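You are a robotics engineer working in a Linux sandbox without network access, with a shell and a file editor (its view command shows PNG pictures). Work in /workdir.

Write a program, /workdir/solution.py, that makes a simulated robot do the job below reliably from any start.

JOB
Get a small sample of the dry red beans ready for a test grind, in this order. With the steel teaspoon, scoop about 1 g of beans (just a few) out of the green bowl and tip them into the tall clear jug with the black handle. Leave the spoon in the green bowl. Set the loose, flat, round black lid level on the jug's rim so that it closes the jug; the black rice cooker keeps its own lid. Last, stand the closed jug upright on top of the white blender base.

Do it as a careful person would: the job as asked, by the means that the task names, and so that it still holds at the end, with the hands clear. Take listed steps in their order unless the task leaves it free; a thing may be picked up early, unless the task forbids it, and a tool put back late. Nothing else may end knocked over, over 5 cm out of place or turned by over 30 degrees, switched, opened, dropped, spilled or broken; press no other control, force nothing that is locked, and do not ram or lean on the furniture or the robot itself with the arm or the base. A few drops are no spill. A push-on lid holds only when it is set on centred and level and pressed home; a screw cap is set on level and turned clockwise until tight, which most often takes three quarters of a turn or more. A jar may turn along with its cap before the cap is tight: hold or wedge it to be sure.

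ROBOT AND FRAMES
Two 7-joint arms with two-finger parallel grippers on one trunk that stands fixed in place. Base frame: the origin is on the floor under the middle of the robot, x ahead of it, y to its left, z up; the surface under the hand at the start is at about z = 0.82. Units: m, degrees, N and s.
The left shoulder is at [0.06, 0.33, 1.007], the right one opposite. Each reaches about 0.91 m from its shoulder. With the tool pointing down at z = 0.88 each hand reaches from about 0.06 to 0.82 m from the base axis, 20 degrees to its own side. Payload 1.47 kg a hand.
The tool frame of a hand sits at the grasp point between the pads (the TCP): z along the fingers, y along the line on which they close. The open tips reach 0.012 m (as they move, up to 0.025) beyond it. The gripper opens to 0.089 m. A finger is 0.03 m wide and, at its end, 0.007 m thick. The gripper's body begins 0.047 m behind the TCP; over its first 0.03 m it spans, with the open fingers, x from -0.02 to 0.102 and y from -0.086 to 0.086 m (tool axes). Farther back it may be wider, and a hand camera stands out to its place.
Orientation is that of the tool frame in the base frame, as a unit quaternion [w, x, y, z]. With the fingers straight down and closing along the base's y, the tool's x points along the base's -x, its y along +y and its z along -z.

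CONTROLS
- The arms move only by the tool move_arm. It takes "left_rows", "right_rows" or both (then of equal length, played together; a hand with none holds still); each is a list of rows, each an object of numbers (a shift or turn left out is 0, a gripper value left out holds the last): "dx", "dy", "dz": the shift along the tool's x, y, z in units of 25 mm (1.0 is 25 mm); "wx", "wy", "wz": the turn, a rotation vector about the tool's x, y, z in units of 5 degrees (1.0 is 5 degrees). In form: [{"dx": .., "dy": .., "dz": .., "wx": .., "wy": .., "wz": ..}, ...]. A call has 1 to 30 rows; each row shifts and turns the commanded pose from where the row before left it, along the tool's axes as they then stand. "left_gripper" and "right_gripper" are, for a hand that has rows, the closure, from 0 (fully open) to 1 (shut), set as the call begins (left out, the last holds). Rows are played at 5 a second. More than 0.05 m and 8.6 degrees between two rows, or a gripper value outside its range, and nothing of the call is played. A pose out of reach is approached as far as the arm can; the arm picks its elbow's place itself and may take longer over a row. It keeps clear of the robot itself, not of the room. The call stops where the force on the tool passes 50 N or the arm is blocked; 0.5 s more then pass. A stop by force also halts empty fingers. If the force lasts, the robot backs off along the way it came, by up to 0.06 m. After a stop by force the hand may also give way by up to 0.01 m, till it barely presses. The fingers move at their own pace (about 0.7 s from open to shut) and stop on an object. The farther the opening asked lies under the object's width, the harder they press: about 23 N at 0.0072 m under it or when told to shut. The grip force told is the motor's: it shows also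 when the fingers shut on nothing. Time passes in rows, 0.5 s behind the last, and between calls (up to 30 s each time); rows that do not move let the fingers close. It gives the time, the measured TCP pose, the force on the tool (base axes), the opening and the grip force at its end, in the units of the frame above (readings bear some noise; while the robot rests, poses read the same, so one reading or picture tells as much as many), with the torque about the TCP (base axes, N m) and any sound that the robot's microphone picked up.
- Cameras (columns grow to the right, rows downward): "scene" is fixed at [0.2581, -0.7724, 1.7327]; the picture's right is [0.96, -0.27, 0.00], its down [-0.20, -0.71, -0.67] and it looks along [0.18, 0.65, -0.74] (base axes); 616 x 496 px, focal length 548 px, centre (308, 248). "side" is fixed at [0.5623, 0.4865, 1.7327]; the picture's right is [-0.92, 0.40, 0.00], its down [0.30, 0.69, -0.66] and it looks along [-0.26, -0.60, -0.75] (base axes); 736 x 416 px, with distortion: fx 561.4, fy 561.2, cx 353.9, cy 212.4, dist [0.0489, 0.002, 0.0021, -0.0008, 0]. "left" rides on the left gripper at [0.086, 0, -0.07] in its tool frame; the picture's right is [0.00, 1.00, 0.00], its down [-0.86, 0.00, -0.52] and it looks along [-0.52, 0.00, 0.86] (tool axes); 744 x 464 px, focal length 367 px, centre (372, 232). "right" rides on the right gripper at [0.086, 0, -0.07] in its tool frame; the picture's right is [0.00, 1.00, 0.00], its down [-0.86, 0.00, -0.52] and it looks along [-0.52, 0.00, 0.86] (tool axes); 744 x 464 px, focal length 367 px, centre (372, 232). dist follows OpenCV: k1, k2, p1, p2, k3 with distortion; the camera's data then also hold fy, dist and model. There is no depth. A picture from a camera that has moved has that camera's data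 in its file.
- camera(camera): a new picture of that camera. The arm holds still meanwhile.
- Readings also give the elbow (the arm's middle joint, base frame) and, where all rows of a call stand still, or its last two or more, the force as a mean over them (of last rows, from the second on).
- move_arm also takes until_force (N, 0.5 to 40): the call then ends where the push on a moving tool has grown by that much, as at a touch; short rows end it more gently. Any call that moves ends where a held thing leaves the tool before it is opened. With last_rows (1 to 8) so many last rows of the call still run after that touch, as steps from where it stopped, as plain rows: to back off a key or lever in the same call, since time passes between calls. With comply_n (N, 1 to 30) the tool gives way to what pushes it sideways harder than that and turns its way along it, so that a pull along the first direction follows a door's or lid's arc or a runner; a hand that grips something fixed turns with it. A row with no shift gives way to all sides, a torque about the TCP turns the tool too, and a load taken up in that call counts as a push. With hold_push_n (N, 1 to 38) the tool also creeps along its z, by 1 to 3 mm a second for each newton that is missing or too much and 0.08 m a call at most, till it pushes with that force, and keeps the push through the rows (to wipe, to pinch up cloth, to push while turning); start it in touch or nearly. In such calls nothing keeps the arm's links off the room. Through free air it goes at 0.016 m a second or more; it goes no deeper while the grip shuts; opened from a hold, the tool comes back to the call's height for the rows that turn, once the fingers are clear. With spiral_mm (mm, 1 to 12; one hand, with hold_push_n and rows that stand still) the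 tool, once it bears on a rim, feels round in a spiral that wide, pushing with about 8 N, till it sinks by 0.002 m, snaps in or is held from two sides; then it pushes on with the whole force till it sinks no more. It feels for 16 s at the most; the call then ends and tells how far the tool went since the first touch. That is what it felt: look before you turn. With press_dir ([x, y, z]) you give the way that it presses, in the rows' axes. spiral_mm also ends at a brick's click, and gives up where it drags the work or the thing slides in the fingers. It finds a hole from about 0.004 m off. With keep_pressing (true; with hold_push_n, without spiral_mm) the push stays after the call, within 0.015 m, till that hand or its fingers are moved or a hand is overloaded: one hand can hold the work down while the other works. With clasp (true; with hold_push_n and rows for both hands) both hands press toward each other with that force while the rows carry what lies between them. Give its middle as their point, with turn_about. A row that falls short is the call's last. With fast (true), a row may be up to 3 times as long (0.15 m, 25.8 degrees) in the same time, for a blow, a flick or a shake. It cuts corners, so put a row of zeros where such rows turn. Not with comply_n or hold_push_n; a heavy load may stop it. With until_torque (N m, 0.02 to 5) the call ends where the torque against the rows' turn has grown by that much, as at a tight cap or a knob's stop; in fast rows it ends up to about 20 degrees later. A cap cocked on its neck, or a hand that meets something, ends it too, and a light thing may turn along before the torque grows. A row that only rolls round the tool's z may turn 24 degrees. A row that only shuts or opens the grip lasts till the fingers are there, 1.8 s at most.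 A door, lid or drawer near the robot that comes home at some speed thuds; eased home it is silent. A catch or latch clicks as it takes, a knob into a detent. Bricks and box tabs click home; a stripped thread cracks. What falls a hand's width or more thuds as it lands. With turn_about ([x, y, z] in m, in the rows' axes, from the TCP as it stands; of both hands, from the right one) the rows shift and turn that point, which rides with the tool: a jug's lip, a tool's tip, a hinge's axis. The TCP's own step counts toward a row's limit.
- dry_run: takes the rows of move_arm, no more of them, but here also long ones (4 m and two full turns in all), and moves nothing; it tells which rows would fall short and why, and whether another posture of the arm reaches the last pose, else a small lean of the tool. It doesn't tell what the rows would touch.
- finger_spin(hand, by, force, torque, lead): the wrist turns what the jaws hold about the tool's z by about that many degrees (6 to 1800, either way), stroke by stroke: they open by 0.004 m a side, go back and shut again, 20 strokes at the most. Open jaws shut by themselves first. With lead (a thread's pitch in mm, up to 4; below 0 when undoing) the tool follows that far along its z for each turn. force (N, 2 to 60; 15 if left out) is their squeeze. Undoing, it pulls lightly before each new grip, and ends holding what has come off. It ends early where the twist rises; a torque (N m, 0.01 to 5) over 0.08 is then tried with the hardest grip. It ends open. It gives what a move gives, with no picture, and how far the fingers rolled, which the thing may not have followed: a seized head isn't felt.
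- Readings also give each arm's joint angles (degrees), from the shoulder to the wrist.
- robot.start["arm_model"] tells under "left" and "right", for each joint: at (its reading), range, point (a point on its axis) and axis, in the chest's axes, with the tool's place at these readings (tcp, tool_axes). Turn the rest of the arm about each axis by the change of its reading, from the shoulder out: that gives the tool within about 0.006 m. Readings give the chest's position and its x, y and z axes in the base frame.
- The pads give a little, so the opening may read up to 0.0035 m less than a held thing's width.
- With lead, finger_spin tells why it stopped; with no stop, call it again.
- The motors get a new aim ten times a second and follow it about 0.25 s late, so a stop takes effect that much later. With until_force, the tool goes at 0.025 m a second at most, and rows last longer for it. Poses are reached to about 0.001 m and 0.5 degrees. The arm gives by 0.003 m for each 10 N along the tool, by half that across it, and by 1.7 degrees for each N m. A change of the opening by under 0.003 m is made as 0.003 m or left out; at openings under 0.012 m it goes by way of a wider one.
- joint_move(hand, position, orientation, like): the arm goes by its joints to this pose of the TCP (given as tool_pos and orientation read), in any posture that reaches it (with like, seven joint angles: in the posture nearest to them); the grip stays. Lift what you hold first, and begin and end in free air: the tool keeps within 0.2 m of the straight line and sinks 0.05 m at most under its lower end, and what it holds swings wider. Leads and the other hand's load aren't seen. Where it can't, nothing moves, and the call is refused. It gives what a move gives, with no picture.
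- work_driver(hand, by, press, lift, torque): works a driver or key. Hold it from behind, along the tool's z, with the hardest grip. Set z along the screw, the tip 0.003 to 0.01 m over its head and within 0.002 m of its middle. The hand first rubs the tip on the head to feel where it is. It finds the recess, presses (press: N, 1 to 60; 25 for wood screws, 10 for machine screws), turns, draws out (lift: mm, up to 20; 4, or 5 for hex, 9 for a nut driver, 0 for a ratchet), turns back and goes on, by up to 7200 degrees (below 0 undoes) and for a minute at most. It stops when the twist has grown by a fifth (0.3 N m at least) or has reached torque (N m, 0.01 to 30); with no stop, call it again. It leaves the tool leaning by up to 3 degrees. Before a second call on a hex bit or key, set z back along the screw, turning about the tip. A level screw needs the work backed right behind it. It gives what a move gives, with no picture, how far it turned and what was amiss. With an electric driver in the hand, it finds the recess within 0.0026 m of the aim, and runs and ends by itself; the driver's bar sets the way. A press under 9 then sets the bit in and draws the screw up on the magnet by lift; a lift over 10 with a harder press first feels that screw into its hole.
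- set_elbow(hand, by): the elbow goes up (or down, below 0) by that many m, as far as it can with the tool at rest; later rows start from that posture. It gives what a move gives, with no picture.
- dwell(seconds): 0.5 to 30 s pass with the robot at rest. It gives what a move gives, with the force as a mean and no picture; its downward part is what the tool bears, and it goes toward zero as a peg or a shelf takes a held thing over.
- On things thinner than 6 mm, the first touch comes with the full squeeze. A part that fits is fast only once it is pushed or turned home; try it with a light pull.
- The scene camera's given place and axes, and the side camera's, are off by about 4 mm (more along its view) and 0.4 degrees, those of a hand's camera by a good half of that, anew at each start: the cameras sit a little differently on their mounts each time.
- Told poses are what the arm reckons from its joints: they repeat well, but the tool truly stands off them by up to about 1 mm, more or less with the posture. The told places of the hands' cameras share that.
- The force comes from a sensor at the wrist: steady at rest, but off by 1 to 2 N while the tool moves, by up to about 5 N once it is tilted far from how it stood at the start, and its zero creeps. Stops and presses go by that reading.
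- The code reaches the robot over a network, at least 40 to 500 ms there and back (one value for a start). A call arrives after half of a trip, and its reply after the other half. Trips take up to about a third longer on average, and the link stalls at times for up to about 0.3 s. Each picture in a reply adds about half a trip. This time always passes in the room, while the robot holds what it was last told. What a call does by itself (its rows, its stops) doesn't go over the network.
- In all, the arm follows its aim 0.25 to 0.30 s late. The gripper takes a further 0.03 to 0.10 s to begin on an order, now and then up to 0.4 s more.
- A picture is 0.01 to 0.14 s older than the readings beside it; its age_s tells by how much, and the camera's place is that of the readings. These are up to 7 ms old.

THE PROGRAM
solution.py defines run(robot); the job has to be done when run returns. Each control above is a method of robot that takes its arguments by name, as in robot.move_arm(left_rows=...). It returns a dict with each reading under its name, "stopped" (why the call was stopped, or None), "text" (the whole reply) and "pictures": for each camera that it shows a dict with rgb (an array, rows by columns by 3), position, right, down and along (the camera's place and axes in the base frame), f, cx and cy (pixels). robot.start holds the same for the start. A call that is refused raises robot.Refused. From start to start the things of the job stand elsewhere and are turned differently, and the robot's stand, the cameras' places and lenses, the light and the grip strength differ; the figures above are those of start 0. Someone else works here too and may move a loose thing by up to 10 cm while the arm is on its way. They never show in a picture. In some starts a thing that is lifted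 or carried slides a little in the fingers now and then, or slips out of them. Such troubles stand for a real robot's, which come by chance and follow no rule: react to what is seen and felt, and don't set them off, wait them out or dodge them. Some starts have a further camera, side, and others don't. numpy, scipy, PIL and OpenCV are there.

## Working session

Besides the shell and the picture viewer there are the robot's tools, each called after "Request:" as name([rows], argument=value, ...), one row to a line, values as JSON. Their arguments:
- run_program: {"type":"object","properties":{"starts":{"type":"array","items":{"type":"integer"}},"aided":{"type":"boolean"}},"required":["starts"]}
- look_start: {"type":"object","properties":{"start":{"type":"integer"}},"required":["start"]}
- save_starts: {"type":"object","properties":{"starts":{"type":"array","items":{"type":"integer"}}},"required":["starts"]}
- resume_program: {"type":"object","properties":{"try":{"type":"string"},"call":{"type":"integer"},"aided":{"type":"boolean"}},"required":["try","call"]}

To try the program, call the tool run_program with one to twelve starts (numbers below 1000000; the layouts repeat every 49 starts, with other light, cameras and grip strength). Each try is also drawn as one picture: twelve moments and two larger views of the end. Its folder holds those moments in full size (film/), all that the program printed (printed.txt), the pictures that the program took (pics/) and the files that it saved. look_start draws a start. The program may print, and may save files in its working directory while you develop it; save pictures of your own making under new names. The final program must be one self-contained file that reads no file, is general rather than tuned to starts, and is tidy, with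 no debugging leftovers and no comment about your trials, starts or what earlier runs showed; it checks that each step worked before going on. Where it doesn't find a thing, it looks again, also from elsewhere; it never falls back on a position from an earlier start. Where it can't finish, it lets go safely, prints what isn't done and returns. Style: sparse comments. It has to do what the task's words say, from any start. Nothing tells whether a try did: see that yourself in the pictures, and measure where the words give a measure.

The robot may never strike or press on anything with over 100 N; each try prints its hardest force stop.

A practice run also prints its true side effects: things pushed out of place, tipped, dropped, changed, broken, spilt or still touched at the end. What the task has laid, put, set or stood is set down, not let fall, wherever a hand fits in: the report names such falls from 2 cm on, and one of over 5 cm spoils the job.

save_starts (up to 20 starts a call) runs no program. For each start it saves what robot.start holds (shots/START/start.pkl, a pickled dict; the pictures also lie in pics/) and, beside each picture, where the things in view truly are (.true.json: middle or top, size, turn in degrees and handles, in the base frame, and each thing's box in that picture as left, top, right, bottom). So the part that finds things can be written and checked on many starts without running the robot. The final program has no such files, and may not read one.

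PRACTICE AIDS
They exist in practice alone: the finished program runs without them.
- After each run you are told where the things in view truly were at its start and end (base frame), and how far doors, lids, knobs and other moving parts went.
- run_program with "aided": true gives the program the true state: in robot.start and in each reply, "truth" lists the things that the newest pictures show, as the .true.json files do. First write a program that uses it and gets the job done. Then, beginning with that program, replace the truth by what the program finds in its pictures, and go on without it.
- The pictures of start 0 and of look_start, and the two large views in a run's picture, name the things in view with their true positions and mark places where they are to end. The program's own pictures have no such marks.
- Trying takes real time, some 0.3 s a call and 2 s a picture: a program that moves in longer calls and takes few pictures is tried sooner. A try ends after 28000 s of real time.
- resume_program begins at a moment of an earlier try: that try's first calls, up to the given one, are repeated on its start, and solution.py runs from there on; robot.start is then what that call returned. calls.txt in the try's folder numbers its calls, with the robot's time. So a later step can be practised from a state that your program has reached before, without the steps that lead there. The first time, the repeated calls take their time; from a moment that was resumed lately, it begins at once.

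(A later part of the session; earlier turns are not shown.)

```bash
cd /workdir; cat src/a_geom.py src/b_plan.py
```

```text
"""Spoon a few beans into the blender jug, close the jug and stand it on the blender base."""
import contextlib
import functools

import cv2
import numpy as np
from scipy import ndimage
from scipy.optimize import least_squares
from scipy.spatial.transform import Rotation

HANDS = ("left", "right")
UP = np.array([0.0, 0.0, 1.0])
TABLE = 0.82
CUPBOARD_DEPTH, CUPBOARD_UNDERSIDE = 0.32, 1.42
SAFE_HEIGHT = TABLE + 0.27
CAMERA_AT, CAMERA_TILT = np.array([0.086, 0.0, -0.07]), 31.1
CAMERA_AXES = np.array([[0.0, -0.8563, -0.5165], [1.0, 0.0, 0.0], [0.0, -0.5165, 0.8563]])

# Sizes in m. Round things are rings of (radius, height); the spoon is (length, half width, height) as it lies.
BOWL_R, BOWL_H = 0.0695, 0.0607
BOWL_SHAPE = [(0.036, 0.0), (0.057, 0.02), (0.062, 0.03), (0.065, 0.04), (BOWL_R, BOWL_H)]
JUGS, JUG_R, JUG_H = ("jug", "closed jug"), 0.069, 0.205
RIM, CONE, COLLAR = (0.0683, JUG_H), (0.029, 0.028), (0.05, 0.0)
HANDLE_R, HANDLE_BAR, HANDLE_TOP = 0.108, 0.0081, np.array([0.108, 0.0, 0.163])
HANDLE_LINE = [(0.078, 0.182), (0.095, 0.18), (0.105, 0.173), (HANDLE_R, 0.162), (HANDLE_R, 0.105), (0.103, 0.093), (0.075, 0.079)]
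JUG_POSTS = [(0, JUG_R, 0.1, JUG_H), (0, 0.06, 0, 0.1), (HANDLE_R, 0.009, 0.085, 0.188), (0.078, 0.01, 0.068, 0.191), (0.094, 0.01, 0.075, 0.191)]
LID_R, LID_H, KNOB_R, LID_SEAT = 0.0733, 0.039, 0.026, 0.193
LID_SHAPE = [(0.0625, 0.0), (LID_R, 0.013), (LID_R, 0.0205), (KNOB_R, LID_H)]
BASE_R, BASE_H, DRIVE = 0.085, 0.150, (0.014, 0.15)
BASE_SHAPE = [(0.0843, 0.012), (0.082, 0.06), (0.065, 0.14), (0.055, BASE_H)]
SPOON_SHAPE = [(-0.069, 0.002, 0.004), (-0.065, 0.0045, 0.003), (-0.05, 0.0048, 0.002), (-0.02, 0.0036, 0.006), (0.018, 0.0021, 0.0115),
               (0.024, 0.0028, 0.0115), (0.028, 0.008, 0.0105), (0.035, 0.0128, 0.009), (0.044, 0.0145, 0.0085),
               (0.054, 0.013, 0.0085), (0.063, 0.009, 0.0085), (0.069, 0.003, 0.0085)]
SPOON_TIP, SPOON_HOLLOW, SPOON_PINCH = np.array([[0.069, 0.0, 0.0075], [0.048, 0.0, 0.0085], [-0.01, 0.0, 0.0074]])
SPOON_STEM = np.array([0.99, 0.0, 0.143])
BEAN = np.array([0.012, 0.0066])
MUGS, MUG_R, MUG_H = ("yellow", "blue", "red"), 0.039, 0.095
MUG_HANDLE = [(0.048, 0.078), (0.068, 0.072), (0.073, 0.055), (0.066, 0.035), (0.048, 0.025)]
COOKER_R, COOKER_H = 0.12, 0.20
COOKER_SHAPE = [(COOKER_R, 0.015), (COOKER_R, 0.185)]


class Trouble(Exception):
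    """A step did not work out."""


class Blocked(Trouble):
    """As things stand, a step has no clear way."""


# ---------------------------------------------------------------- geometry

def unit(v):
    v = np.asarray(v, float)
    return v / np.linalg.norm(v)


def turn(axis, degrees):
    return Rotation.from_rotvec(unit(axis) * np.radians(degrees)).as_matrix()


def heading(degrees):
    a = np.radians(degrees)
    return np.stack([np.cos(a), np.sin(a), np.zeros_like(a)], -1)


def bearing(v):
    return float(np.degrees(np.arctan2(v[1], v[0])))


def wrap(degrees):
    return (degrees + 180) % 360 - 180


def at(xy, height):
    return np.array([xy[0], xy[1], TABLE + height])


def attitude(yaw, pitch=0.0, roll=0.0):
    """Axes with x toward yaw, dipped by pitch and rolled about itself."""
    return turn(UP, yaw) @ turn([0, 1, 0], pitch) @ turn([1, 0, 0], roll)


def pointing(yaw, lean=0.0):
    """Fingers down, the camera on the side of yaw, the fingers swung by lean toward yaw."""
    return attitude(yaw, -lean) @ np.diag([1.0, -1.0, -1.0])


def viewpoint(eye, target):
    """The tool's pose that has its camera at the eye, looking at the target."""
    back = eye - target
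    r = pointing(bearing(back), CAMERA_TILT - np.degrees(np.arctan2(np.hypot(*back[:2]), back[2])))
    return eye - r @ CAMERA_AT, r


def tilt(pose):
    return float(np.degrees(np.arccos(min(pose[1][2, 2], 1.0))))


def angle_between(a, b):
    return float(np.degrees(Rotation.from_matrix(a.T @ b).magnitude()))


def subdivide(poses, step, degrees):
    out = [poses[0]]
    for (p0, r0), (p1, r1) in zip(poses, poses[1:]):
        w = Rotation.from_matrix(r0.T @ r1).as_rotvec()
        n = int(max(np.linalg.norm(p1 - p0) / step, np.degrees(np.linalg.norm(w)) / degrees) - 1e-6) + 1
        out += [(p0 + t * (p1 - p0), r0 @ Rotation.from_rotvec(t * w).as_matrix()) for t in np.arange(1, n + 1) / n]
    return out


def finger_tip(opening):
    return 0.025 - 1.65 * opening ** 2


def compose(a, b):
    return a[0] + a[1] @ b[0], a[1] @ b[1]


def inverse(pose):
    return -pose[1].T @ pose[0], pose[1].T


def moved_balls(pose, balls):
    balls = np.asarray(balls)
    return np.c_[pose[0] + balls[:, :3] @ pose[1].T, balls[:, 3]]


def raised(pose, height):
    return pose[0] + height * UP, pose[1]


def backed(pose, distance):
    return pose[0] - distance * pose[1][:, 2], pose[1]


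# ---------------------------------------------------------------- arm model and collisions

class Chain:
    """Kinematics of one arm, for many postures at once."""

    def __init__(self, model, chest):
        self.zero = np.radians(model["at"])
        self.low, self.high = np.radians(model["range"]).T
        self.low[5] = 0.0  # a wrist bent back brings the camera near the forearm
        self.points = np.array(model["point"]) + chest
        self.axes = np.array([unit(a) for a in model["axis"]])
        self.cross = np.array([np.cross(np.eye(3), a) for a in self.axes])
        self.tcp = np.array(model["tcp"]) + chest
        self.tool = Rotation.from_matrix(np.array(model["tool_axes"]).T).as_matrix()

    def forward(self, q):
        n = len(q)
        rot, shift = np.tile(np.eye(3), (n, 1, 1)), np.zeros((n, 3))
        points, axes = np.empty((n, 7, 3)), np.empty((n, 7, 3))
        for i, k in enumerate(self.cross):
            points[:, i], axes[:, i] = rot @ self.points[i] + shift, rot @ self.axes[i]
            a = (q[:, i] - self.zero[i])[:, None, None]
            rot = rot @ (np.eye(3) + np.sin(a) * k + (1 - np.cos(a)) * (k @ k))
            shift = points[:, i] - rot @ self.points[i]
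        return rot @ self.tcp + shift, rot @ self.tool, points, axes

    def solve(self, q, pose, steps):
        """Least-motion steps toward a pose, as the arm itself takes them."""
        for _ in range(steps):
            tcp, rot, points, axes = self.forward(q)
            miss = np.c_[pose[0] - tcp, 0.3 * Rotation.from_matrix(pose[1] @ rot.transpose(0, 2, 1)).as_rotvec()]
            jac = np.concatenate([np.cross(axes, tcp[:, None] - points), 0.3 * axes], 2)
            dq = (jac @ np.linalg.solve(jac.transpose(0, 2, 1) @ jac + 1e-5 * np.eye(6), miss[..., None]))[..., 0]
            q = np.clip(q + dq / np.maximum(1, np.abs(dq).max(1, keepdims=True) / 0.4), self.low, self.high)
        return q, np.linalg.norm(miss, axis=1)

    def balls(self, q):
        """Balls round the links (4 of the upper arm, 3 of the elbow, 8 of forearm and wrist), and the tool's pose."""
        tcp, rot, points, axes = self.forward(q)
        shoulder, upper, elbow, wrist = points[:, 0], points[:, 2], points[:, 3], points[:, 4]
        fore = wrist + axes[:, 4] * np.sum((elbow - wrist) * axes[:, 4], 1, keepdims=True)
        centres = [shoulder + t * (upper - shoulder) for t in (0.0, 0.3, 0.6, 0.9)]
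        centres += [elbow + 0.04 * axes[:, 3], elbow - 0.04 * axes[:, 3], fore]
        centres += [fore + t * (wrist - fore) for t in (0.25, 0.5, 0.75, 1.0)]
        centres += [wrist + 0.055 * axes[:, 5], wrist - 0.055 * axes[:, 5]]
        centres += [tcp - d * rot[:, :, 2] for d in (0.255, 0.21)]
        radii = [0.085, 0.075, 0.06, 0.055, 0.06, 0.06, 0.06, 0.055, 0.06, 0.07, 0.05, 0.042, 0.042, 0.045, 0.043]
        return np.stack(centres, 1), np.array(radii), tcp, rot


def hand_balls(opening):
    """Rows of x, y, z, radius in the tool frame; the first FINGER_BALLS are the fingers."""
    tip = 0.016 - 1.4 * opening ** 2
    sides = (-1, 1)
    balls = [(x, s * (opening / 2 + 0.006), tip - d, 0.008) for s in sides for x in (-0.008, 0.008) for d in (0, 0.016, 0.032)]
    for s in sides:
        balls += [(0, s * (0.02 + 0.5 * opening), -0.03 - 0.2 * opening, 0.015),
                  (0, s * (0.04 + 0.39 * opening), -0.047 - 0.25 * opening, 0.015),
                  (0.012, s * 0.04, -0.061, 0.014), (-0.012, s * 0.04, -0.061, 0.014),
                  (0, s * 0.025, -0.075, 0.029), (0, s * 0.022, -0.105, 0.033), (0, s * 0.013, -0.135, 0.038)]
    balls += [(0, 0, -0.074, 0.029), (-0.042, 0, -0.103, 0.026), (0.094, 0, -0.085, 0.022),
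              (0.066, 0, -0.106, 0.011), (0.048, 0, -0.12, 0.012), (0, 0, -0.168, 0.052)]
    return np.array(balls)


FINGER_BALLS = 12
AMPLE = 0.7


def post_gap(centres, radii, posts):
    """Least distance from each set of balls to upright cylinders."""
    if not len(posts):
        return np.ones(centres.shape[:-2])
    posts = np.asarray(posts, np.float32)
    c = centres[..., None, :].astype(np.float32)
    out = np.hypot(c[..., 0] - posts[:, 0], c[..., 1] - posts[:, 1]) - posts[:, 2]
    over = np.maximum(c[..., 2] - posts[:, 4], posts[:, 3] - c[..., 2])
    gap = np.hypot(np.maximum(out, 0), np.maximum(over, 0)) + np.minimum(np.maximum(out, over), 0)
    return (gap.min(-1) - radii).min(-1)


def cupboard_gap(centres, radii, wall):
    ahead, under = wall - CUPBOARD_DEPTH - centres[..., 0], CUPBOARD_UNDERSIDE - centres[..., 2]
    gap = np.hypot(np.maximum(ahead, 0), np.maximum(under, 0)) + np.minimum(np.maximum(ahead, under), 0)
    return (gap - radii).min(-1)


def ball_gap(a, ra, b, rb):
    square = np.sum(a * a, -1)[..., :, None] + np.sum(b * b, -1)[..., None, :] - 2 * a @ np.swapaxes(b, -1, -2)
    return (np.sqrt(np.maximum(square, 0)) - ra[:, None] - rb).min((-1, -2))


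def placed(balls, tcp, rot):
    return tcp[:, None] + balls[:, :3] @ rot.transpose(0, 2, 1)


class Planner:
    """Judges and finds postures and ways for one arm. Scores are margins: 1 is ample, under 0 a collision."""

    STAND = [[0.06, 0.33, 0.065, 0.7, 1.0], [0.06, -0.33, 0.065, 0.7, 1.0], [-0.02, 0.0, 0.035, 0.7, 2.0]]

    def __init__(self, chain, counter, other, opening, load, touch):
        self.chain, self.other, self.wall = chain, (other[:, :3], other[:, 3]), counter.wall
        things = counter.posts()
        self.posts = [p for posts in things.values() for p in posts]
        self.untouched = [p for name, posts in things.items() if name not in touch for p in posts]
        self.hand = hand_balls(opening)
        self.tips = np.r_[self.hand[:FINGER_BALLS], load]
        self.hand = self.hand[FINGER_BALLS:]
        self.on_table = "table" in touch

    def hand_gap(self, tcp, rot):
        body, tips = placed(self.hand, tcp, rot), placed(self.tips, tcp, rot)
        gaps = [post_gap(body, self.hand[:, 3], self.posts), post_gap(tips, self.tips[:, 3], self.untouched),
                (body[..., 2] - self.hand[:, 3]).min(-1) - TABLE]
        if not self.on_table:
            gaps.append((tips[..., 2] - self.tips[:, 3]).min(-1) - TABLE)
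        return np.min(gaps, 0)

    def hand_clearance(self, poses):
        poses = subdivide(poses, 0.015, 6)
        return float(self.hand_gap(np.array([p for p, _ in poses]), np.array([r for _, r in poses])).min())

    def arm_score(self, q):
        centres, radii, tcp, rot = self.chain.balls(q)
        coarse = np.r_[self.hand[[-1, -4, -5, -6]], [[0, 0, -0.09, 0.06], [0, 0, -0.04, 0.06]], self.tips[::3]]
        unladen = len(radii) + 6 + FINGER_BALLS // 3
        hand = placed(coarse, tcp, rot)
        far, far_r = np.concatenate([centres[:, 8:], hand], 1), np.r_[radii[8:], coarse[:, 3]]
        every, every_r = np.concatenate([centres, hand], 1), np.r_[radii, coarse[:, 3]]
        room = np.min([post_gap(centres[:, 2:], radii[2:], self.posts), cupboard_gap(every, every_r, self.wall),
                       (self.wall - 0.02 - every[..., 0] - every_r)[:, :unladen].min(-1),
                       (centres[:, 4:10, 2] - radii[4:10]).min(-1) - 0.96,
                       (centres[:, 10:, 2] - radii[10:]).min(-1) - TABLE - 0.02], 0)
        robot = np.min([post_gap(far, far_r, self.STAND), post_gap(centres[:, 2:8], radii[2:8], self.STAND[2:]),
                        ball_gap(far, far_r, centres[:, :3], radii[:3]) + 0.01,
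                        ball_gap(hand, coarse[:, 3], centres[:, 3:9], radii[3:9]) + 0.01,
                        ball_gap(every, every_r, *self.other) - 0.02], 0)
        limits = np.degrees(np.minimum(q - self.chain.low, self.chain.high - q)).min(1)
        return np.min([room / 0.04, robot / 0.04, (limits - 4) / 16], 0)

    def follow(self, q, poses):
        """Postures after following poses by rows, and the worst score on the way."""
        worst = np.minimum(self.arm_score(q), 1.0)
        q = q.copy()
        for pose in subdivide(poses, 0.04, 9)[1:]:
            live = np.flatnonzero(worst > -1)
            if not len(live):
                break
            after, miss = self.chain.solve(q[live], pose, 4)
            jerk = np.degrees(np.abs(after - q[live])).max(1)
            worst[live] = np.min([worst[live], self.arm_score(after), (32 - jerk) / 12, 1.1 - miss / 0.001], 0)
            q[live] = after
        return q, worst

    def postures(self, pose, now, count=60):
        rng = np.random.default_rng(0)
        seeds = rng.uniform([-30, -60, -60, 30, -120, -20, -170], [120, 60, 60, 150, 120, 160, 170], (count, 7))
        q, miss = self.chain.solve(np.r_[[now], np.radians(seeds)], pose, 24)
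        q = q[miss < 5e-4]
        return q[self.arm_score(q) > 0] if len(q) else q

    def line_score(self, a, b, samples=16):
        """Score of straight joint moves from postures a to postures b."""
        a, b = np.broadcast_arrays(np.atleast_2d(a), np.atleast_2d(b))
        t = np.linspace(0, 1, samples)[:, None]
        q = (a[:, None] + t * (b - a)[:, None]).reshape(-1, 7)
        tcp, rot = self.chain.forward(q)[:2]
        score = np.minimum(self.arm_score(q), self.hand_gap(tcp, rot) / 0.04).reshape(-1, samples)
        # an end that is already tight may be left or reached, as long as the way only gets freer
        allowed = np.minimum(score[:, :1] + 3 * t.T, score[:, -1:] + 3 * (1 - t.T))
        score = np.where(score >= allowed - 0.02, np.maximum(score, 0.6), score)
        tcp = tcp.reshape(-1, samples, 3)
        stray = np.linalg.norm(tcp - tcp[:, :1] - t * (tcp[:, -1:] - tcp[:, :1]), axis=2).max(1)
        sag = np.minimum(tcp[:, 0, 2], tcp[:, -1, 2]) - tcp[..., 2].min(1)
        return np.min([score.min(1), 0.5 + (0.17 - stray) / 0.02, 0.5 + (0.035 - sag) / 0.01], 0)

    def route(self, start, goal, refused):
        """Postures to pass on the way to goal, not beginning with one that was refused; or None."""
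        fresh = lambda q: all(np.abs(q - old).max() > 0.3 for old in refused)
        if fresh(goal) and self.line_score(start, goal, 40)[0] >= 0.5:
            return [goal]
        rng = np.random.default_rng(len(refused))
        length = lambda a, b: np.abs(a - b).max(-1) + 0.3 * np.abs(a - b).mean(-1)
        for spread in (0.25, 0.5, 0.8):
            via = start + rng.uniform(0.1, 0.9, (400, 1)) * (goal - start) + rng.normal(0, spread, (400, 7))
            via = np.clip(via, self.chain.low, self.chain.high)
            tcp, rot = self.chain.forward(via)[:2]
            via = via[(self.arm_score(via) > 0.7) & (self.hand_gap(tcp, rot) > 0.05) & (tcp[:, 2] < 1.45)][:120]
            if not len(via):
                continue
            first, last = via[self.line_score(start, via) >= 0.5], via[self.line_score(via, goal) >= 0.5]
            first = list(filter(fresh, first))
            ways = [[v] for v in first if (v == last).all(1).any()]
            ways += [[a, b] for a in first[:15] for b in last[:15]]
            ways.sort(key=lambda w: len(w) * 0.7 + sum(map(length, [start] + w, w + [goal])))
            for way in ways[:80]:
                if self.line_score([start] + way, way + [goal], 40).min() >= 0.45:
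                    return way + [goal]
        return None


def follow_legs(legs, q):
    """The worst score of each posture over legs, which are pairs of a planner and poses."""
    worst = np.ones(len(q))
    for planner, poses in legs:
        live = worst > -1
        if live.any():
            q = q.copy()
            q[live], scores = planner.follow(q[live], poses)
            worst[live] = np.minimum(worst[live], scores)
    return worst


def best_posture(legs, now, spoilt=()):
    """The posture at the first pose from which the legs are best followed, and its score."""
    room = min(planner.hand_clearance(poses) for planner, poses in legs) / 0.015
    q = legs[0][0].postures(legs[0][1][0], now) if room > 0 else []
    q = np.array([one for one in q if all(np.abs(one - old).max() > 0.15 for old in spoilt)])
    if not len(q):
        return None, -1.0
    worst = follow_legs(legs, q)
    best = np.argmax(np.minimum(worst, 0.8) - 0.06 * np.abs(q - now).max(1) - 0.05 * np.abs(q[:, 2]) + (worst > 0))
    return q[best], min(room, float(worst[best]))


def best_of(options, rate, what, least=0.0):
    """From pairs of a penalty and an option, the option whose score less its penalty is highest."""
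    best, best_score = None, -np.inf
    for penalty, option in sorted(options, key=lambda pair: pair[0]):
        if AMPLE - penalty <= best_score:
            break
        score = min(rate(*option), AMPLE)
        if score > least and score - penalty > best_score:
            best, best_score = option, score - penalty
    if best is None:
        raise Blocked(f"no clear way to {what}")
    SAY('   best', what, best, round(best_score, 2))  #DEV
    return best
```

```bash
cd /workdir; cat src/f_rig.py src/g_ways.py
```

```text
# ---------------------------------------------------------------- the robot

def ring_of_balls(radius, height, size, count):
    return [[*(radius * out[:2]), height, size] for out in heading(np.arange(count) * 360.0 / count)]


JUG_BALLS = ring_of_balls(0.038, 0.013, 0.013, 10) + [(0, 0, 0.06, 0.056), (0, 0, 0.11, 0.064), (0, 0, 0.16, 0.07)]
LOADS = {"spoon": [(0.057, 0, 0.007, 0.011), (0.041, 0, 0.008, 0.014), (0.02, 0, 0.011, 0.005), (-0.03, 0, 0.005, 0.006), (-0.062, 0, 0.003, 0.006)],
         "lid": ring_of_balls(0.061, 0.013, 0.013, 20) + ring_of_balls(0.037, 0.016, 0.016, 10),
         **dict.fromkeys(JUGS, JUG_BALLS + ring_of_balls(0.058, JUG_H, 0.017, 14))}
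WIDTHS = {"spoon": (0.0045, 0.0105), "lid": (0.046, 0.056), **dict.fromkeys(JUGS, (0.012, 0.028))}
JAWS = {"spoon": 0.02, "lid": 0.075, **dict.fromkeys(JUGS, 0.032)}


def other(hand):
    return HANDS[hand == "left"]


class Rig:
    """The robot's controls, its last readings and what it knows of the counter."""

    def __init__(self, robot):
        self.robot, self.state = robot, robot.start
        chest = np.array(robot.start["chest position"])
        self.chains = {hand: Chain(robot.start["arm_model"][hand], chest) for hand in HANDS}
        self.counter = Counter()
        self.offsets = {hand: np.zeros(3) for hand in HANDS}
        self.parked = {}
        self.holder = self.held = self.in_hand = None
        self.keep_level, self.empty_force = False, np.zeros(3)

    def call(self, control, **arguments):
        try:
            reply = getattr(self.robot, control)(**arguments)
        except self.robot.Refused as why:
            raise Trouble(f"{control} was refused ({why})") from None
        if "left_tool_pos" in reply:
            self.state = reply
        LOG(self, control, arguments, reply)  #DEV
        return reply

    def pose(self, hand):
        w, x, y, z = self.state[hand + "_orientation"]
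        return np.array(self.state[hand + "_tool_pos"]), Rotation.from_quat([x, y, z, w]).as_matrix()

    def joints(self, hand):
        return np.radians(self.state[hand + "_joint angles"])

    def opening(self, hand):
        return self.state[hand + "_gripper_width"]

    def arm_balls(self, hand, q):
        centres, radii, tcp, rot = self.chains[hand].balls(q[None])
        return np.r_[np.c_[centres[0], radii], moved_balls((tcp[0], rot[0]), hand_balls(self.opening(hand)))]

    def picture(self, hand, data=None):
        balls = {"arm": self.arm_balls(other(hand), self.joints(other(hand)))}
        if self.held:
            balls[self.held] = moved_balls(self.held_pose(), LOADS[self.held])
        data = data or self.call("camera", camera=hand)["pictures"][hand]
        return Picture(data, self.opening(hand), self.offsets[hand], balls)

    def look(self, hand):
        """Bring the counter up to date from both hands' cameras; returns this hand's picture."""
        picture = self.picture(hand)
        self.counter.update(picture)
        self.counter.update(self.picture(other(hand)))
        return picture

    def held_pose(self):
        return compose(self.pose(self.holder), self.in_hand)

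    def holding(self):
        return self.opening(self.holder) > 0.0015

    def holding_well(self):
        least, most = WIDTHS[self.held]
        return least < self.opening(self.holder) < most

    def planner(self, hand, touch=(), opening=None, load=None, ahead=False):
        """Load is a thing's name and pose in the hand; ahead reckons with the other arm as parked."""
        if load is None and hand == self.holder:
            load = self.held, self.in_hand
        balls = moved_balls(load[1], LOADS[load[0]]) if load else np.zeros((0, 4))
        rest = self.arm_balls(other(hand), self.parked[other(hand)] if ahead else self.joints(other(hand)))
        if other(hand) == self.holder and not ahead:
            rest = np.r_[rest, moved_balls(self.held_pose(), LOADS[self.held])]
        return Planner(self.chains[hand], self.counter, rest, self.opening(hand) if opening is None else opening, balls, touch)

    def move(self, hand, poses, step=0.04, degrees=8.0, **options):
        """Follow poses by rows; returns why it stopped, if it did."""
        poses = subdivide([self.pose(hand)] + list(poses), step, degrees)
        rows = []
        for (p0, r0), (p1, r1) in zip(poses, poses[1:]):
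            values = np.r_[r0.T @ (p1 - p0) / 0.025, Rotation.from_matrix(r0.T @ r1).as_rotvec(degrees=True) / 5]
            rows.append(dict(zip(("dx", "dy", "dz", "wx", "wy", "wz"), values.tolist())))
        for part in np.array_split(np.arange(len(rows)), (len(rows) + 29) // 30):
            stopped = self.call("move_arm", **{hand + "_rows": [rows[i] for i in part]}, **options)["stopped"]
            (p, r), goal = self.pose(hand), poses[part[-1] + 1]
            if stopped or np.linalg.norm(p - goal[0]) > 0.012 or angle_between(r, goal[1]) > 4:
                return stopped or "out of reach"
        return None

    def go(self, hand, *poses, **options):
        stopped = self.move(hand, poses, **options)
        if stopped:
            raise Trouble(f"the {hand} hand did not get where it should ({stopped})")

    def creep(self, hand, *poses):
        self.go(hand, *poses, step=0.01, degrees=4, until_force=4)

    def touch(self, hand, shift, force, step=0.002):
        """Move straight until something is felt; returns whether it was."""
        p, r = self.pose(hand)
        return bool(self.move(hand, [(p + shift, r)], step=step, until_force=force))

    def grip(self, hand, opening):
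        closure = float(np.clip(1 - opening / 0.089, 0, 1))
        self.call("move_arm", **{hand + "_rows": [{"dx": 0.0}], hand + "_gripper": closure})
        return self.opening(hand)

    def feel(self, hand):
        """The steady force on the tool."""
        return np.array(self.call("dwell", seconds=0.6)[hand + "_mean force"])

    def swing(self, hand, q):
        """Go by the joints toward a posture. If the robot will not, go half of that way by rows where it is clear, and return False."""
        now = self.joints(hand)
        way = list(zip(*self.chains[hand].forward(np.linspace(now, q, 9))[:2]))
        x, y, z, w = Rotation.from_matrix(way[-1][1]).as_quat().tolist()
        try:
            reply = self.call("joint_move", hand=hand, position=way[-1][0].tolist(), orientation=[w, x, y, z], like=np.degrees(q).tolist())
        except Trouble:
            SAY('   refused', np.degrees(q).round())  #DEV
            if np.linalg.norm(way[4][0] - way[0][0]) > 0.02 and self.planner(hand).follow(now[None], way[:5])[1][0] > 0.4:
                self.go(hand, *way[1:5])
            return False
        if reply["stopped"]:
            raise Trouble(f"the {hand} arm was stopped ({reply['stopped']})")
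        return True

    def travel(self, hand, legs):
        """Bring the hand through free air to the first pose of the legs, in a posture from which it can follow them."""
        first, refused, spoilt = legs[0][1][0], [], []
        for _ in range(8):
            free, now = self.planner(hand), self.joints(hand)
            goal, score = best_posture(legs, now, spoilt)
            if score <= 0:
                raise Trouble(f"the {hand} arm finds no clear posture")
            direct = [self.pose(hand), first]
            if free.hand_clearance(direct) >= min(0.03, free.hand_clearance(direct[:1]), free.hand_clearance(direct[1:])) - 0.002:
                there, worst = free.follow(now[None], direct)
                if worst[0] >= min(0.5, score - 0.1, free.arm_score(now[None])[0] - 0.05) and follow_legs(legs, there)[0] >= min(0.5, 0.7 * score):
                    return self.go(hand, first, step=0.048, degrees=8.4)
            way = None if hand == self.holder and self.keep_level else free.route(now, goal, refused)
            if way is None:
                raise Trouble(f"the {hand} arm finds no clear way")
            for q in way:
                if not self.swing(hand, q):
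                    refused.append(q)
                    break
                refused = []
                if np.abs(self.joints(hand) - q).max() > 0.25:
                    break
            else:
                if follow_legs(legs, self.joints(hand)[None])[0] >= min(0.3, 0.5 * score):
                    return
                spoilt.append(goal)
        raise Trouble(f"the {hand} arm did not take the posture asked")

    def withdraw(self, hand):
        """Lift the hand out from among the things, by the freest way."""
        p, r = self.pose(hand)
        planner, now = self.planner(hand, ("table",)), self.joints(hand)[None]
        if p[2] > SAFE_HEIGHT - 0.015 and planner.hand_clearance([(p, r)]) > 0.02:
            return
        asides = [0.02 * UP, -0.04 * r[:, 2], -0.09 * r[:, 2]] + [0.05 * out + 0.02 * UP for out in heading(np.arange(0, 360, 45))]
        ways = [[(q, r), (np.r_[q[:2], max(SAFE_HEIGHT, q[2] + 0.01)], r)] for q in p + np.array(asides)]

        def freedom(way):
            poses = subdivide([(p, r)] + way, 0.01, 8)
            gaps = planner.hand_gap(np.array([q for q, _ in poses]), np.array([r] * len(poses)))
            return np.minimum(gaps - 0.015, 0).sum() + 0.1 * min(planner.follow(now, [(p, r)] + way)[1][0], 0.3)

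        self.go(hand, *max(ways, key=freedom), step=0.015, until_force=8)

    def park(self, hand, watched=None):
        """Wait at the side, watching a point or else the middle of the counter."""
        side = 1 if hand == "left" else -1
        pose = viewpoint(np.array([0.224, 0.567 * side, 1.27]), np.array([0.422, 0.194 * side, TABLE]) if watched is None else watched)
        p, r = self.pose(hand)
        if np.linalg.norm(p - pose[0]) > 0.02 or angle_between(r, pose[1]) > 8:
            self.withdraw(hand)
            self.travel(hand, [(self.planner(hand), [pose])])
        if hand != self.holder and self.opening(hand) < 0.08:
            self.grip(hand, 0.089)
        if watched is None:
            self.parked[hand] = self.joints(hand)


# ---------------------------------------------------------------- ways of the hand and of what it holds

# The tip's way through the bowl: how far ahead of the middle, how high, and how much nearer the wall for a keen stroke.
STROKE = [(-0.012, 0.02, 0), (0.0, 0.0065, 0), (0.02, 0.0065, 0), (0.033, 0.0075, 0), (0.04, 0.015, 0.003),
          (0.044, 0.024, 0.007), (0.046, 0.035, 0.01), (0.046, 0.05, 0.008), (0.045, 0.085, 0)]
YAWS = range(-180, 180, 30)
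JUG_GRIPS = [(6, 0), (7, 10), (9, 20), (13, 30), (20, 43)]
TIPPINGS = [(yaw, *angles) for yaw in YAWS for angles in ((35, 85), (35, -85), (72, 0))]


def spoon_descent(spoon, lean, slant, along=0.002, around=0):
    """The way down to the grip on the handle; the camera is on the side of the spoon's bowl unless turned around."""
    p, r = spoon
    yaw = bearing(r[:, 0]) + around
    tool = pointing(yaw, lean)
    grip = p + along * r[:, 0] + 0.015 * abs(np.sin(np.radians(lean))) * UP - 0.025 * tool[:, 2]
    back = -np.tan(np.radians(slant)) * heading(yaw)
    return [(grip + h * UP + np.clip(h - 0.014, 0, 0.066) * back, tool) for h in (SAFE_HEIGHT - grip[2], 0.15, 0.08, 0.014, 0.0)]


def squared(in_hand):
    """The spoon as the pads leave it: midway between them and in line with them."""
    x, y = unit(in_hand[1][:, 0] * [1, 0, 1]), np.array([0, np.sign(in_hand[1][1, 1]), 0])
    r = np.c_[x, y, np.cross(x, y)]
    return (in_hand[0] + in_hand[1] @ SPOON_PINCH) * [1, 0, 1] - r @ SPOON_PINCH, r


def spoon_at(centre, yaw, ahead, height, pitch=None):
    """The spoon with its tip ahead of a centre; without a pitch, as flat as the bowl's rim lets it."""
    if pitch is None:
        run, rise = ahead + 0.066, BOWL_H - height
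        pitch = max(0.0, np.degrees(np.arctan2(rise, run) + np.arcsin(0.009 / np.hypot(rise, run))))
    r = attitude(yaw, pitch)
    return at(centre, height) + ahead * heading(yaw) - r @ SPOON_TIP, r


def into_bowl(bowl, yaw):
    return [spoon_at(bowl, yaw, -0.012, height, 46) for height in (0.22, 0.15, 0.08)]


def scoop(bowl, yaw, keen=0.0):
    """Through the beans and up the wall; then tilted back, so that beans at the tip roll into the hollow."""
    stroke = [spoon_at(bowl, yaw, ahead + keen * more, height) for ahead, height, more in STROKE]
    return stroke + [spoon_at(bowl, yaw, 0.04, 0.115, pitch) for pitch in (-22, -8)]


def spoon_over(centre, height, *angles):
    r = attitude(*angles)
    return at(centre, height) - r @ SPOON_HOLLOW, r


def tipping(centre, rim, yaw, pitch, roll):
    """From level over a vessel to tipped out in its mouth, and back."""
    low = rim + 0.025 * abs(np.sin(np.radians(roll)))
    level = spoon_over(centre, max(rim, BOWL_H) + 0.05, yaw, -8, 0)
    return [level, spoon_over(centre, max(rim, BOWL_H) + 0.025, yaw, 0.3 * pitch, 0.3 * roll), spoon_over(centre, low + 0.005, yaw, pitch, roll), level]


def laying(bowl, yaw):
    return [spoon_at(bowl, yaw, -0.008, 0.02, 46), spoon_at(bowl, yaw, 0.005, 0.008, 45), spoon_at(bowl, yaw, 0.03, 0.008, 33)]


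def lid_descent(lid, yaw, lean):
    tool = pointing(yaw, lean)
    slope = np.sin(np.radians(lean))
    grip = lid[0] + (0.0275 + 0.015 * abs(slope)) * UP + 0.015 * slope * heading(yaw) - 0.0205 * tool[:, 2]
    return [(grip + h * UP, tool) for h in (SAFE_HEIGHT - grip[2], 0.13, 0.05, 0.0)]


def jug_descent(jug, side, swing, dip):
    """The way to the handle's upright bar: from the side, one finger through the loop and close under its top."""
    p, r = jug
    tool = pointing(bearing(r[:, 0]) + side * (90 + swing), 90 - dip)
    drop = (0.015 + 0.009 * abs(tool[2, 2])) / np.cos(np.radians(dip))
    grip = p + r @ HANDLE_TOP - drop * UP - 0.004 * tool[:, 2], tool
    near = backed(grip, 0.055)
    return [raised(near, max(SAFE_HEIGHT + 0.02 - near[0][2], 0.04)), near, grip]


def carrying(start, goal, height, turned):
    """A thing lifted from where it is and brought level over a place, its foot at that height."""
    yaw = bearing(start[1][:, 0])
    return [start, (at(start[0], height), attitude(yaw)), (at(goal, height), attitude(yaw + turned))]


def gripping(in_hand, poses):
    """The tool's poses that put a held thing in these poses."""
    return [compose(pose, inverse(in_hand)) for pose in poses]
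```

```bash
cd /workdir; cat src/h_hands.py
```

```text
# ---------------------------------------------------------------- finding, taking and putting down

class Hands(Rig):
    """What all steps of the job share."""

    def __init__(self, robot):
        super().__init__(robot)
        self.setbacks, self.tried, self.views = 0, [], []
        self.pinched, self.slip, self.unseen = None, np.zeros(3), 0
        self.first_pictures = [self.picture(hand, robot.start["pictures"][hand]) for hand in HANDS]
        self.counter.measure_wall(self.first_pictures)

    def where(self, name):
        return self.counter.poses[name]

    def progress(self):
        self.setbacks, self.tried = 0, []

    def choose(self, options, rate, what, least=0.0):
        """The best option; one that keeps ending in setbacks gives way to the next."""
        option = best_of([(penalty + 0.25 * self.tried.count((what, option[:3])), option) for penalty, option in options], rate, what, least)
        if self.setbacks:
            self.tried.append((what, option[:3]))
        return option

    def rate(self, hand, legs):
        return best_posture(legs, self.joints(hand))[1]

    def rate_from_here(self, hand, legs):
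        room = min(planner.hand_clearance(poses) for planner, poses in legs) / 0.015
        return room if room <= 0 else min(room, follow_legs(legs, self.joints(hand)[None])[0])

    def survey(self):
        for hand in HANDS:
            self.park(hand)
        pictures = [self.picture(hand) for hand in HANDS]
        for hand, *both in zip(HANDS, self.first_pictures, pictures):
            offsets, found = zip(*map(camera_offset, both))
            self.offsets[hand] = np.average(offsets, 0, np.array(found) ** 4 + 1e-9) * (max(found) > 0.5)
            for picture in both:
                picture.correct(self.offsets[hand])
        for name in ("bowl", "jug", "lid", "base", "cooker", *MUGS, "spoon"):
            self.counter.discover(name, self.first_pictures + pictures)
        self.counter.missing |= {"bowl", "jug", "lid", "base", "spoon"} - self.counter.poses.keys()
        for picture in pictures:
            self.counter.update(picture)
        self.find_missing()

    def look_at(self, target, distances=(0.2, 0.1, 0.32)):
        """A closer look with a free hand, past the other arm and from a side not tried lately."""
        eye = lambda yaw, away: at(target + away * heading(yaw), 0.47)
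        legs = lambda hand, *side: [(self.planner(hand, ahead=not self.held), [viewpoint(eye(*side), target)])]
        busy_arm = self.arm_balls(self.holder, self.joints(self.holder)) if self.held else []

        def drawback(hand, spot):
            stale = sum(max(0.0, 0.5 - 2 * np.linalg.norm(spot - old)) for old in self.views[-5:])
            hidden = screened(target + box(*[(-0.05, 0.05)] * 3), spot, [], busy_arm).mean()
            return stale + hidden + 0.3 * np.linalg.norm(spot - self.pose(hand)[0])

        options = [(drawback(hand, eye(yaw, away)) + abs(away - distances[0]), (hand, yaw, away))
                   for hand in HANDS if hand != self.holder for yaw in YAWS for away in distances]
        hand, *side = self.choose(options, lambda hand, *side: self.rate(hand, legs(hand, *side)), "look closer", 0.4)
        self.views.append(eye(*side))
        if not self.held:
            self.park(other(hand))
        self.withdraw(hand)
        self.travel(hand, legs(hand, *side))
        picture = self.picture(hand)
        self.counter.update(picture)
        return picture

    def find_missing(self):
        """Look from one place after another until all is found again."""
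        counter = self.counter
        around = [at((counter.wall - back, y), 0) for back, y in ((0.45, 0.15), (0.45, -0.15), (0.25, 0.0), (0.35, 0.35), (0.35, -0.35))]
        for attempt in range(10):
            if not counter.missing:
                return
            name = min(counter.missing)
            if attempt < 2:
                picture = self.picture(HANDS[attempt])
                counter.update(picture)
            else:
                picture = self.look_at(self.where(name)[0] if name in counter.poses and attempt < 5 else around[attempt % 5])
            for name in sorted(counter.missing):
                counter.discover(name, [picture])
        if counter.missing:
            raise Trouble("cannot find the " + " and the ".join(sorted(counter.missing)))

    def check_way(self, hand, poses, touch, name=None, was=None):
        """Look, and make sure that the way is clear and that the thing aimed at is still about where it was."""
        picture = self.look(hand)
        if self.counter.missing:
            raise Trouble(f"the {min(self.counter.missing)} is not where it was")
        if name:
            p, r = self.where(name)
            if np.linalg.norm(p - was[0]) > 0.02 or (name in ("spoon", *JUGS) and angle_between(r, was[1]) > 10):
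                raise Trouble(f"the {name} has moved")
        if self.planner(hand, touch).hand_clearance([self.pose(hand)] + poses()) < -0.003:
            raise Trouble("something stands in the way")
        return picture

    def confirm(self, name):
        if name not in self.counter.sighted:
            self.counter.missing.add(name)
            raise Trouble(f"the {name} does not show")

    def close_in(self, hand, name, way, touch):
        """Follow a way toward a thing stage by stage, aiming anew after each look."""
        was = self.where(name)
        for stage in range(1, len(way())):
            if stage < 3:
                self.counter.sighted.clear()
            self.check_way(hand, lambda: way()[stage:], touch, name, was)
            if stage == len(way()) - 1:
                self.confirm(name)
            self.creep(hand, way()[stage])

    def lifting(self, name, height):
        """The way of a thing off where it stands, first edging away from neighbours that may overhang it."""
        p, r = pose = self.where(name)
        shifts = np.concatenate([reach * heading(np.arange(0, 360, 30)) for reach in (0, 0.02, 0.04)])
        column = np.concatenate([moved_balls(raised(pose, h), LOADS[name]) for h in np.arange(0.02, 0.22, 0.04)])
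        gaps = post_gap(column[:, :3] + shifts[:, None], column[:, 3], self.counter.posts_but(name))
        p = p + shifts[np.argmax(np.minimum(gaps, 0.012) - 0.1 * np.linalg.norm(shifts, axis=1))]
        return [pose, raised(pose, 0.015), (p + 0.02 * UP, r), (p + height * UP, r)]

    def take_hold(self, hand, name):
        """Shut the fingers on a thing; returns the picture of it in the hand."""
        self.grip(hand, 0)
        picture = self.picture(hand)
        self.holder, self.held, self.in_hand = hand, name, compose(inverse(picture.tool), self.counter.forget(name))
        if not self.holding_well():
            self.lose_hold()
            raise Trouble(f"the fingers missed the {name}")
        return picture

    def check_hold(self):
        if not self.holding_well():
            raise Trouble(f"the {self.held} is not in the fingers as it should be")

    def let_go(self):
        hand, name, pose = self.holder, self.held, self.held_pose()
        self.holder = self.held = self.pinched = None
        self.keep_level = False
        self.grip(hand, JAWS[name] + 0.004 * (name != "lid"))
        return pose

    def lose_hold(self):
        name, (p, r) = self.held, self.let_go()
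        on_base = name in JUGS and np.linalg.norm((p - self.where("base")[0])[:2]) < 0.05
        self.counter.expect(name, at(p, BASE_H * on_base), bearing(r[:, 0]), 0.1)
        self.counter.missing.add(name)

    def bring(self, poses, **options):
        self.go(self.holder, *gripping(self.in_hand, poses), **options)

    def see_held(self, picture=None):
        """Measure how the thing sits in the fingers."""
        if not self.holding():
            raise Trouble(f"the {self.held} has slipped out")
        picture = picture or self.picture(self.holder)
        if self.held == "spoon":
            slip = spoon_slip(picture, compose(picture.tool, self.pinched)) if self.pinched else None
            self.unseen = self.unseen + 1 if slip is None else 0
            if slip is not None:
                self.slip, self.in_hand = slip, compose(self.pinched, [part[0] for part in slipped(slip[None])])
                HELD(self, compose(picture.tool, self.in_hand), 1, 1)  #DEV
            return
        pose = compose(picture.tool, self.in_hand)
        if self.held == "lid":
            pose, found, _ = fit(EDGES["lid"], pose, [picture], (0.004, 0.002, 0.004, 0.03, 0.05, 0), (0.012, 0.008, 0.004, 0.002, 0.001), None, LID_H * UP)
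        else:
            pose, found, _ = hanging_jug(self.held, pose, [picture, self.picture(other(self.holder))], functools.partial(self.counter.screens, self.held))
        HELD(self, pose, found, _)  #DEV
        if found > 0.4:
            self.in_hand = compose(inverse(picture.tool), pose)

    def lower(self, force):
        """Lower what is held, giving way sideways, until what is under it pushes back with that force."""
        hand = self.holder
        free = self.feel(hand)
        self.touch(hand, -0.04 * UP, 2)
        for _ in range(25):
            push = self.feel(hand) - free
            if not self.holding():
                raise Trouble(f"the {self.held} has slipped out")
            if push[2] > force:
                return
            p, r = self.pose(hand)
            self.go(hand, (p + np.r_[np.clip(0.0003 * push[:2], -0.002, 0.002), -0.001], r))
        raise Trouble(f"the {self.held} met nothing to stand on")

    def release(self):
        """Open the fingers, give way to the thing if it leans on one, and back out; returns its pose."""
        hand, name = self.holder, self.held
        pose = self.let_go()
        for _ in range(6 if name in JUGS else 0):
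            p, r = self.pose(hand)
            push = r[:, 1] @ self.feel(hand) - self.empty_force[1]
            SAY('   push', round(push, 1))  #DEV
            if abs(push) < 1.2:
                break
            self.go(hand, (p + 0.003 * np.sign(push) * r[:, 1], r))
        self.go(hand, backed(self.pose(hand), 0.05), step=0.01)
        return pose

    def set_down(self, place, yaw):
        """From over a place, stand what is held on it and let go."""
        hand, name = self.holder, self.held
        for height in (0.03, 0.015):
            self.see_held()
            self.creep(hand, *gripping(self.in_hand, [(place + height * UP, attitude(yaw))]))
        self.lower(12 if name in JUGS else 1.5)
        p, r = self.release()
        self.counter.expect(name, np.r_[p[:2], place[2]], bearing(r[:, 0]), 0.02)
        self.counter.sighted.clear()
        self.look(hand)

    def carrying_legs(self, hand, load, start, place, height, turned):
        """With a load carried level from a pose to a place at a height, set down there and left."""
        (name, in_hand), jaws = load, JAWS[load[0]]
        over = gripping(in_hand, carrying(start, place, height, turned))
        seat = raised(over[-1], place[2] - TABLE - height)
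        under = ("table", "base") if place[2] > TABLE else ("table",)
        return [(self.planner(hand, (name, "table"), jaws, load, True), over), (self.planner(hand, (name, *under), jaws, load, True), [over[-1], seat]),
                (self.planner(hand, (name, "table"), jaws, (), True), [seat, backed(seat, 0.055)])]

    def put_aside(self, drawback=lambda pose: 0.0, suits=lambda pose: AMPLE):
        """Set what is held down on a free part of the counter that suits."""
        hand, name, now, counter = self.holder, self.held, self.held_pose(), self.counter
        yaw, size = bearing(now[1][:, 0]), 0.05 if name == "spoon" else 0.08
        spots = [now[0][:2]] + [(counter.wall - back, y) for back in (0.56, 0.5, 0.44, 0.38) for y in np.arange(-0.3, 0.35, 0.05)]
        heights = (max(now[0][2] - TABLE, 0.04), 0.12, 0.25) if self.keep_level else (JUG_H + 0.03,)
        laid = lambda x, y, turned: (at((x, y), 0), attitude(yaw + turned))
        options = [(0.3 * np.linalg.norm(now[0][:2] - (x, y)) + 3 * max(size + 0.07 - room, 0) + 2 * max(counter.wall - 0.48 - x, 0) + abs(turned) / 2000
                    + height / 2 + drawback(laid(x, y, turned)), (x, y, turned, height)) for x, y in spots if x > counter.wall - 0.58
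                   if (room := counter.room_at(at((x, y), 0.02))) > size for turned in range(-135, 181, 45) for height in heights]

        def legs(x, y, turned, height):
            return self.carrying_legs(hand, (name, self.in_hand), now, at((x, y), 0), height, turned)[not self.keep_level:]

        def rate(*how):
            score = (self.rate_from_here if self.keep_level else self.rate)(hand, legs(*how))
            return score if score <= 0 else min(score, suits(laid(*how[:3])))

        how = self.choose(options, rate, f"put the {name} down")
        place = laid(*how[:3])[0]
        self.park(other(hand), place + 0.15 * UP)
        if self.keep_level:
            self.go(hand, *legs(*how)[0][1][1:], step=0.015, degrees=3)
        else:
            self.travel(hand, legs(*how))
        self.check_way(hand, lambda: legs(*how)[-2][1], ("table",))
        self.set_down(place, yaw + how[2])
        self.withdraw(hand)
        self.look(hand)
        self.confirm(name)
```

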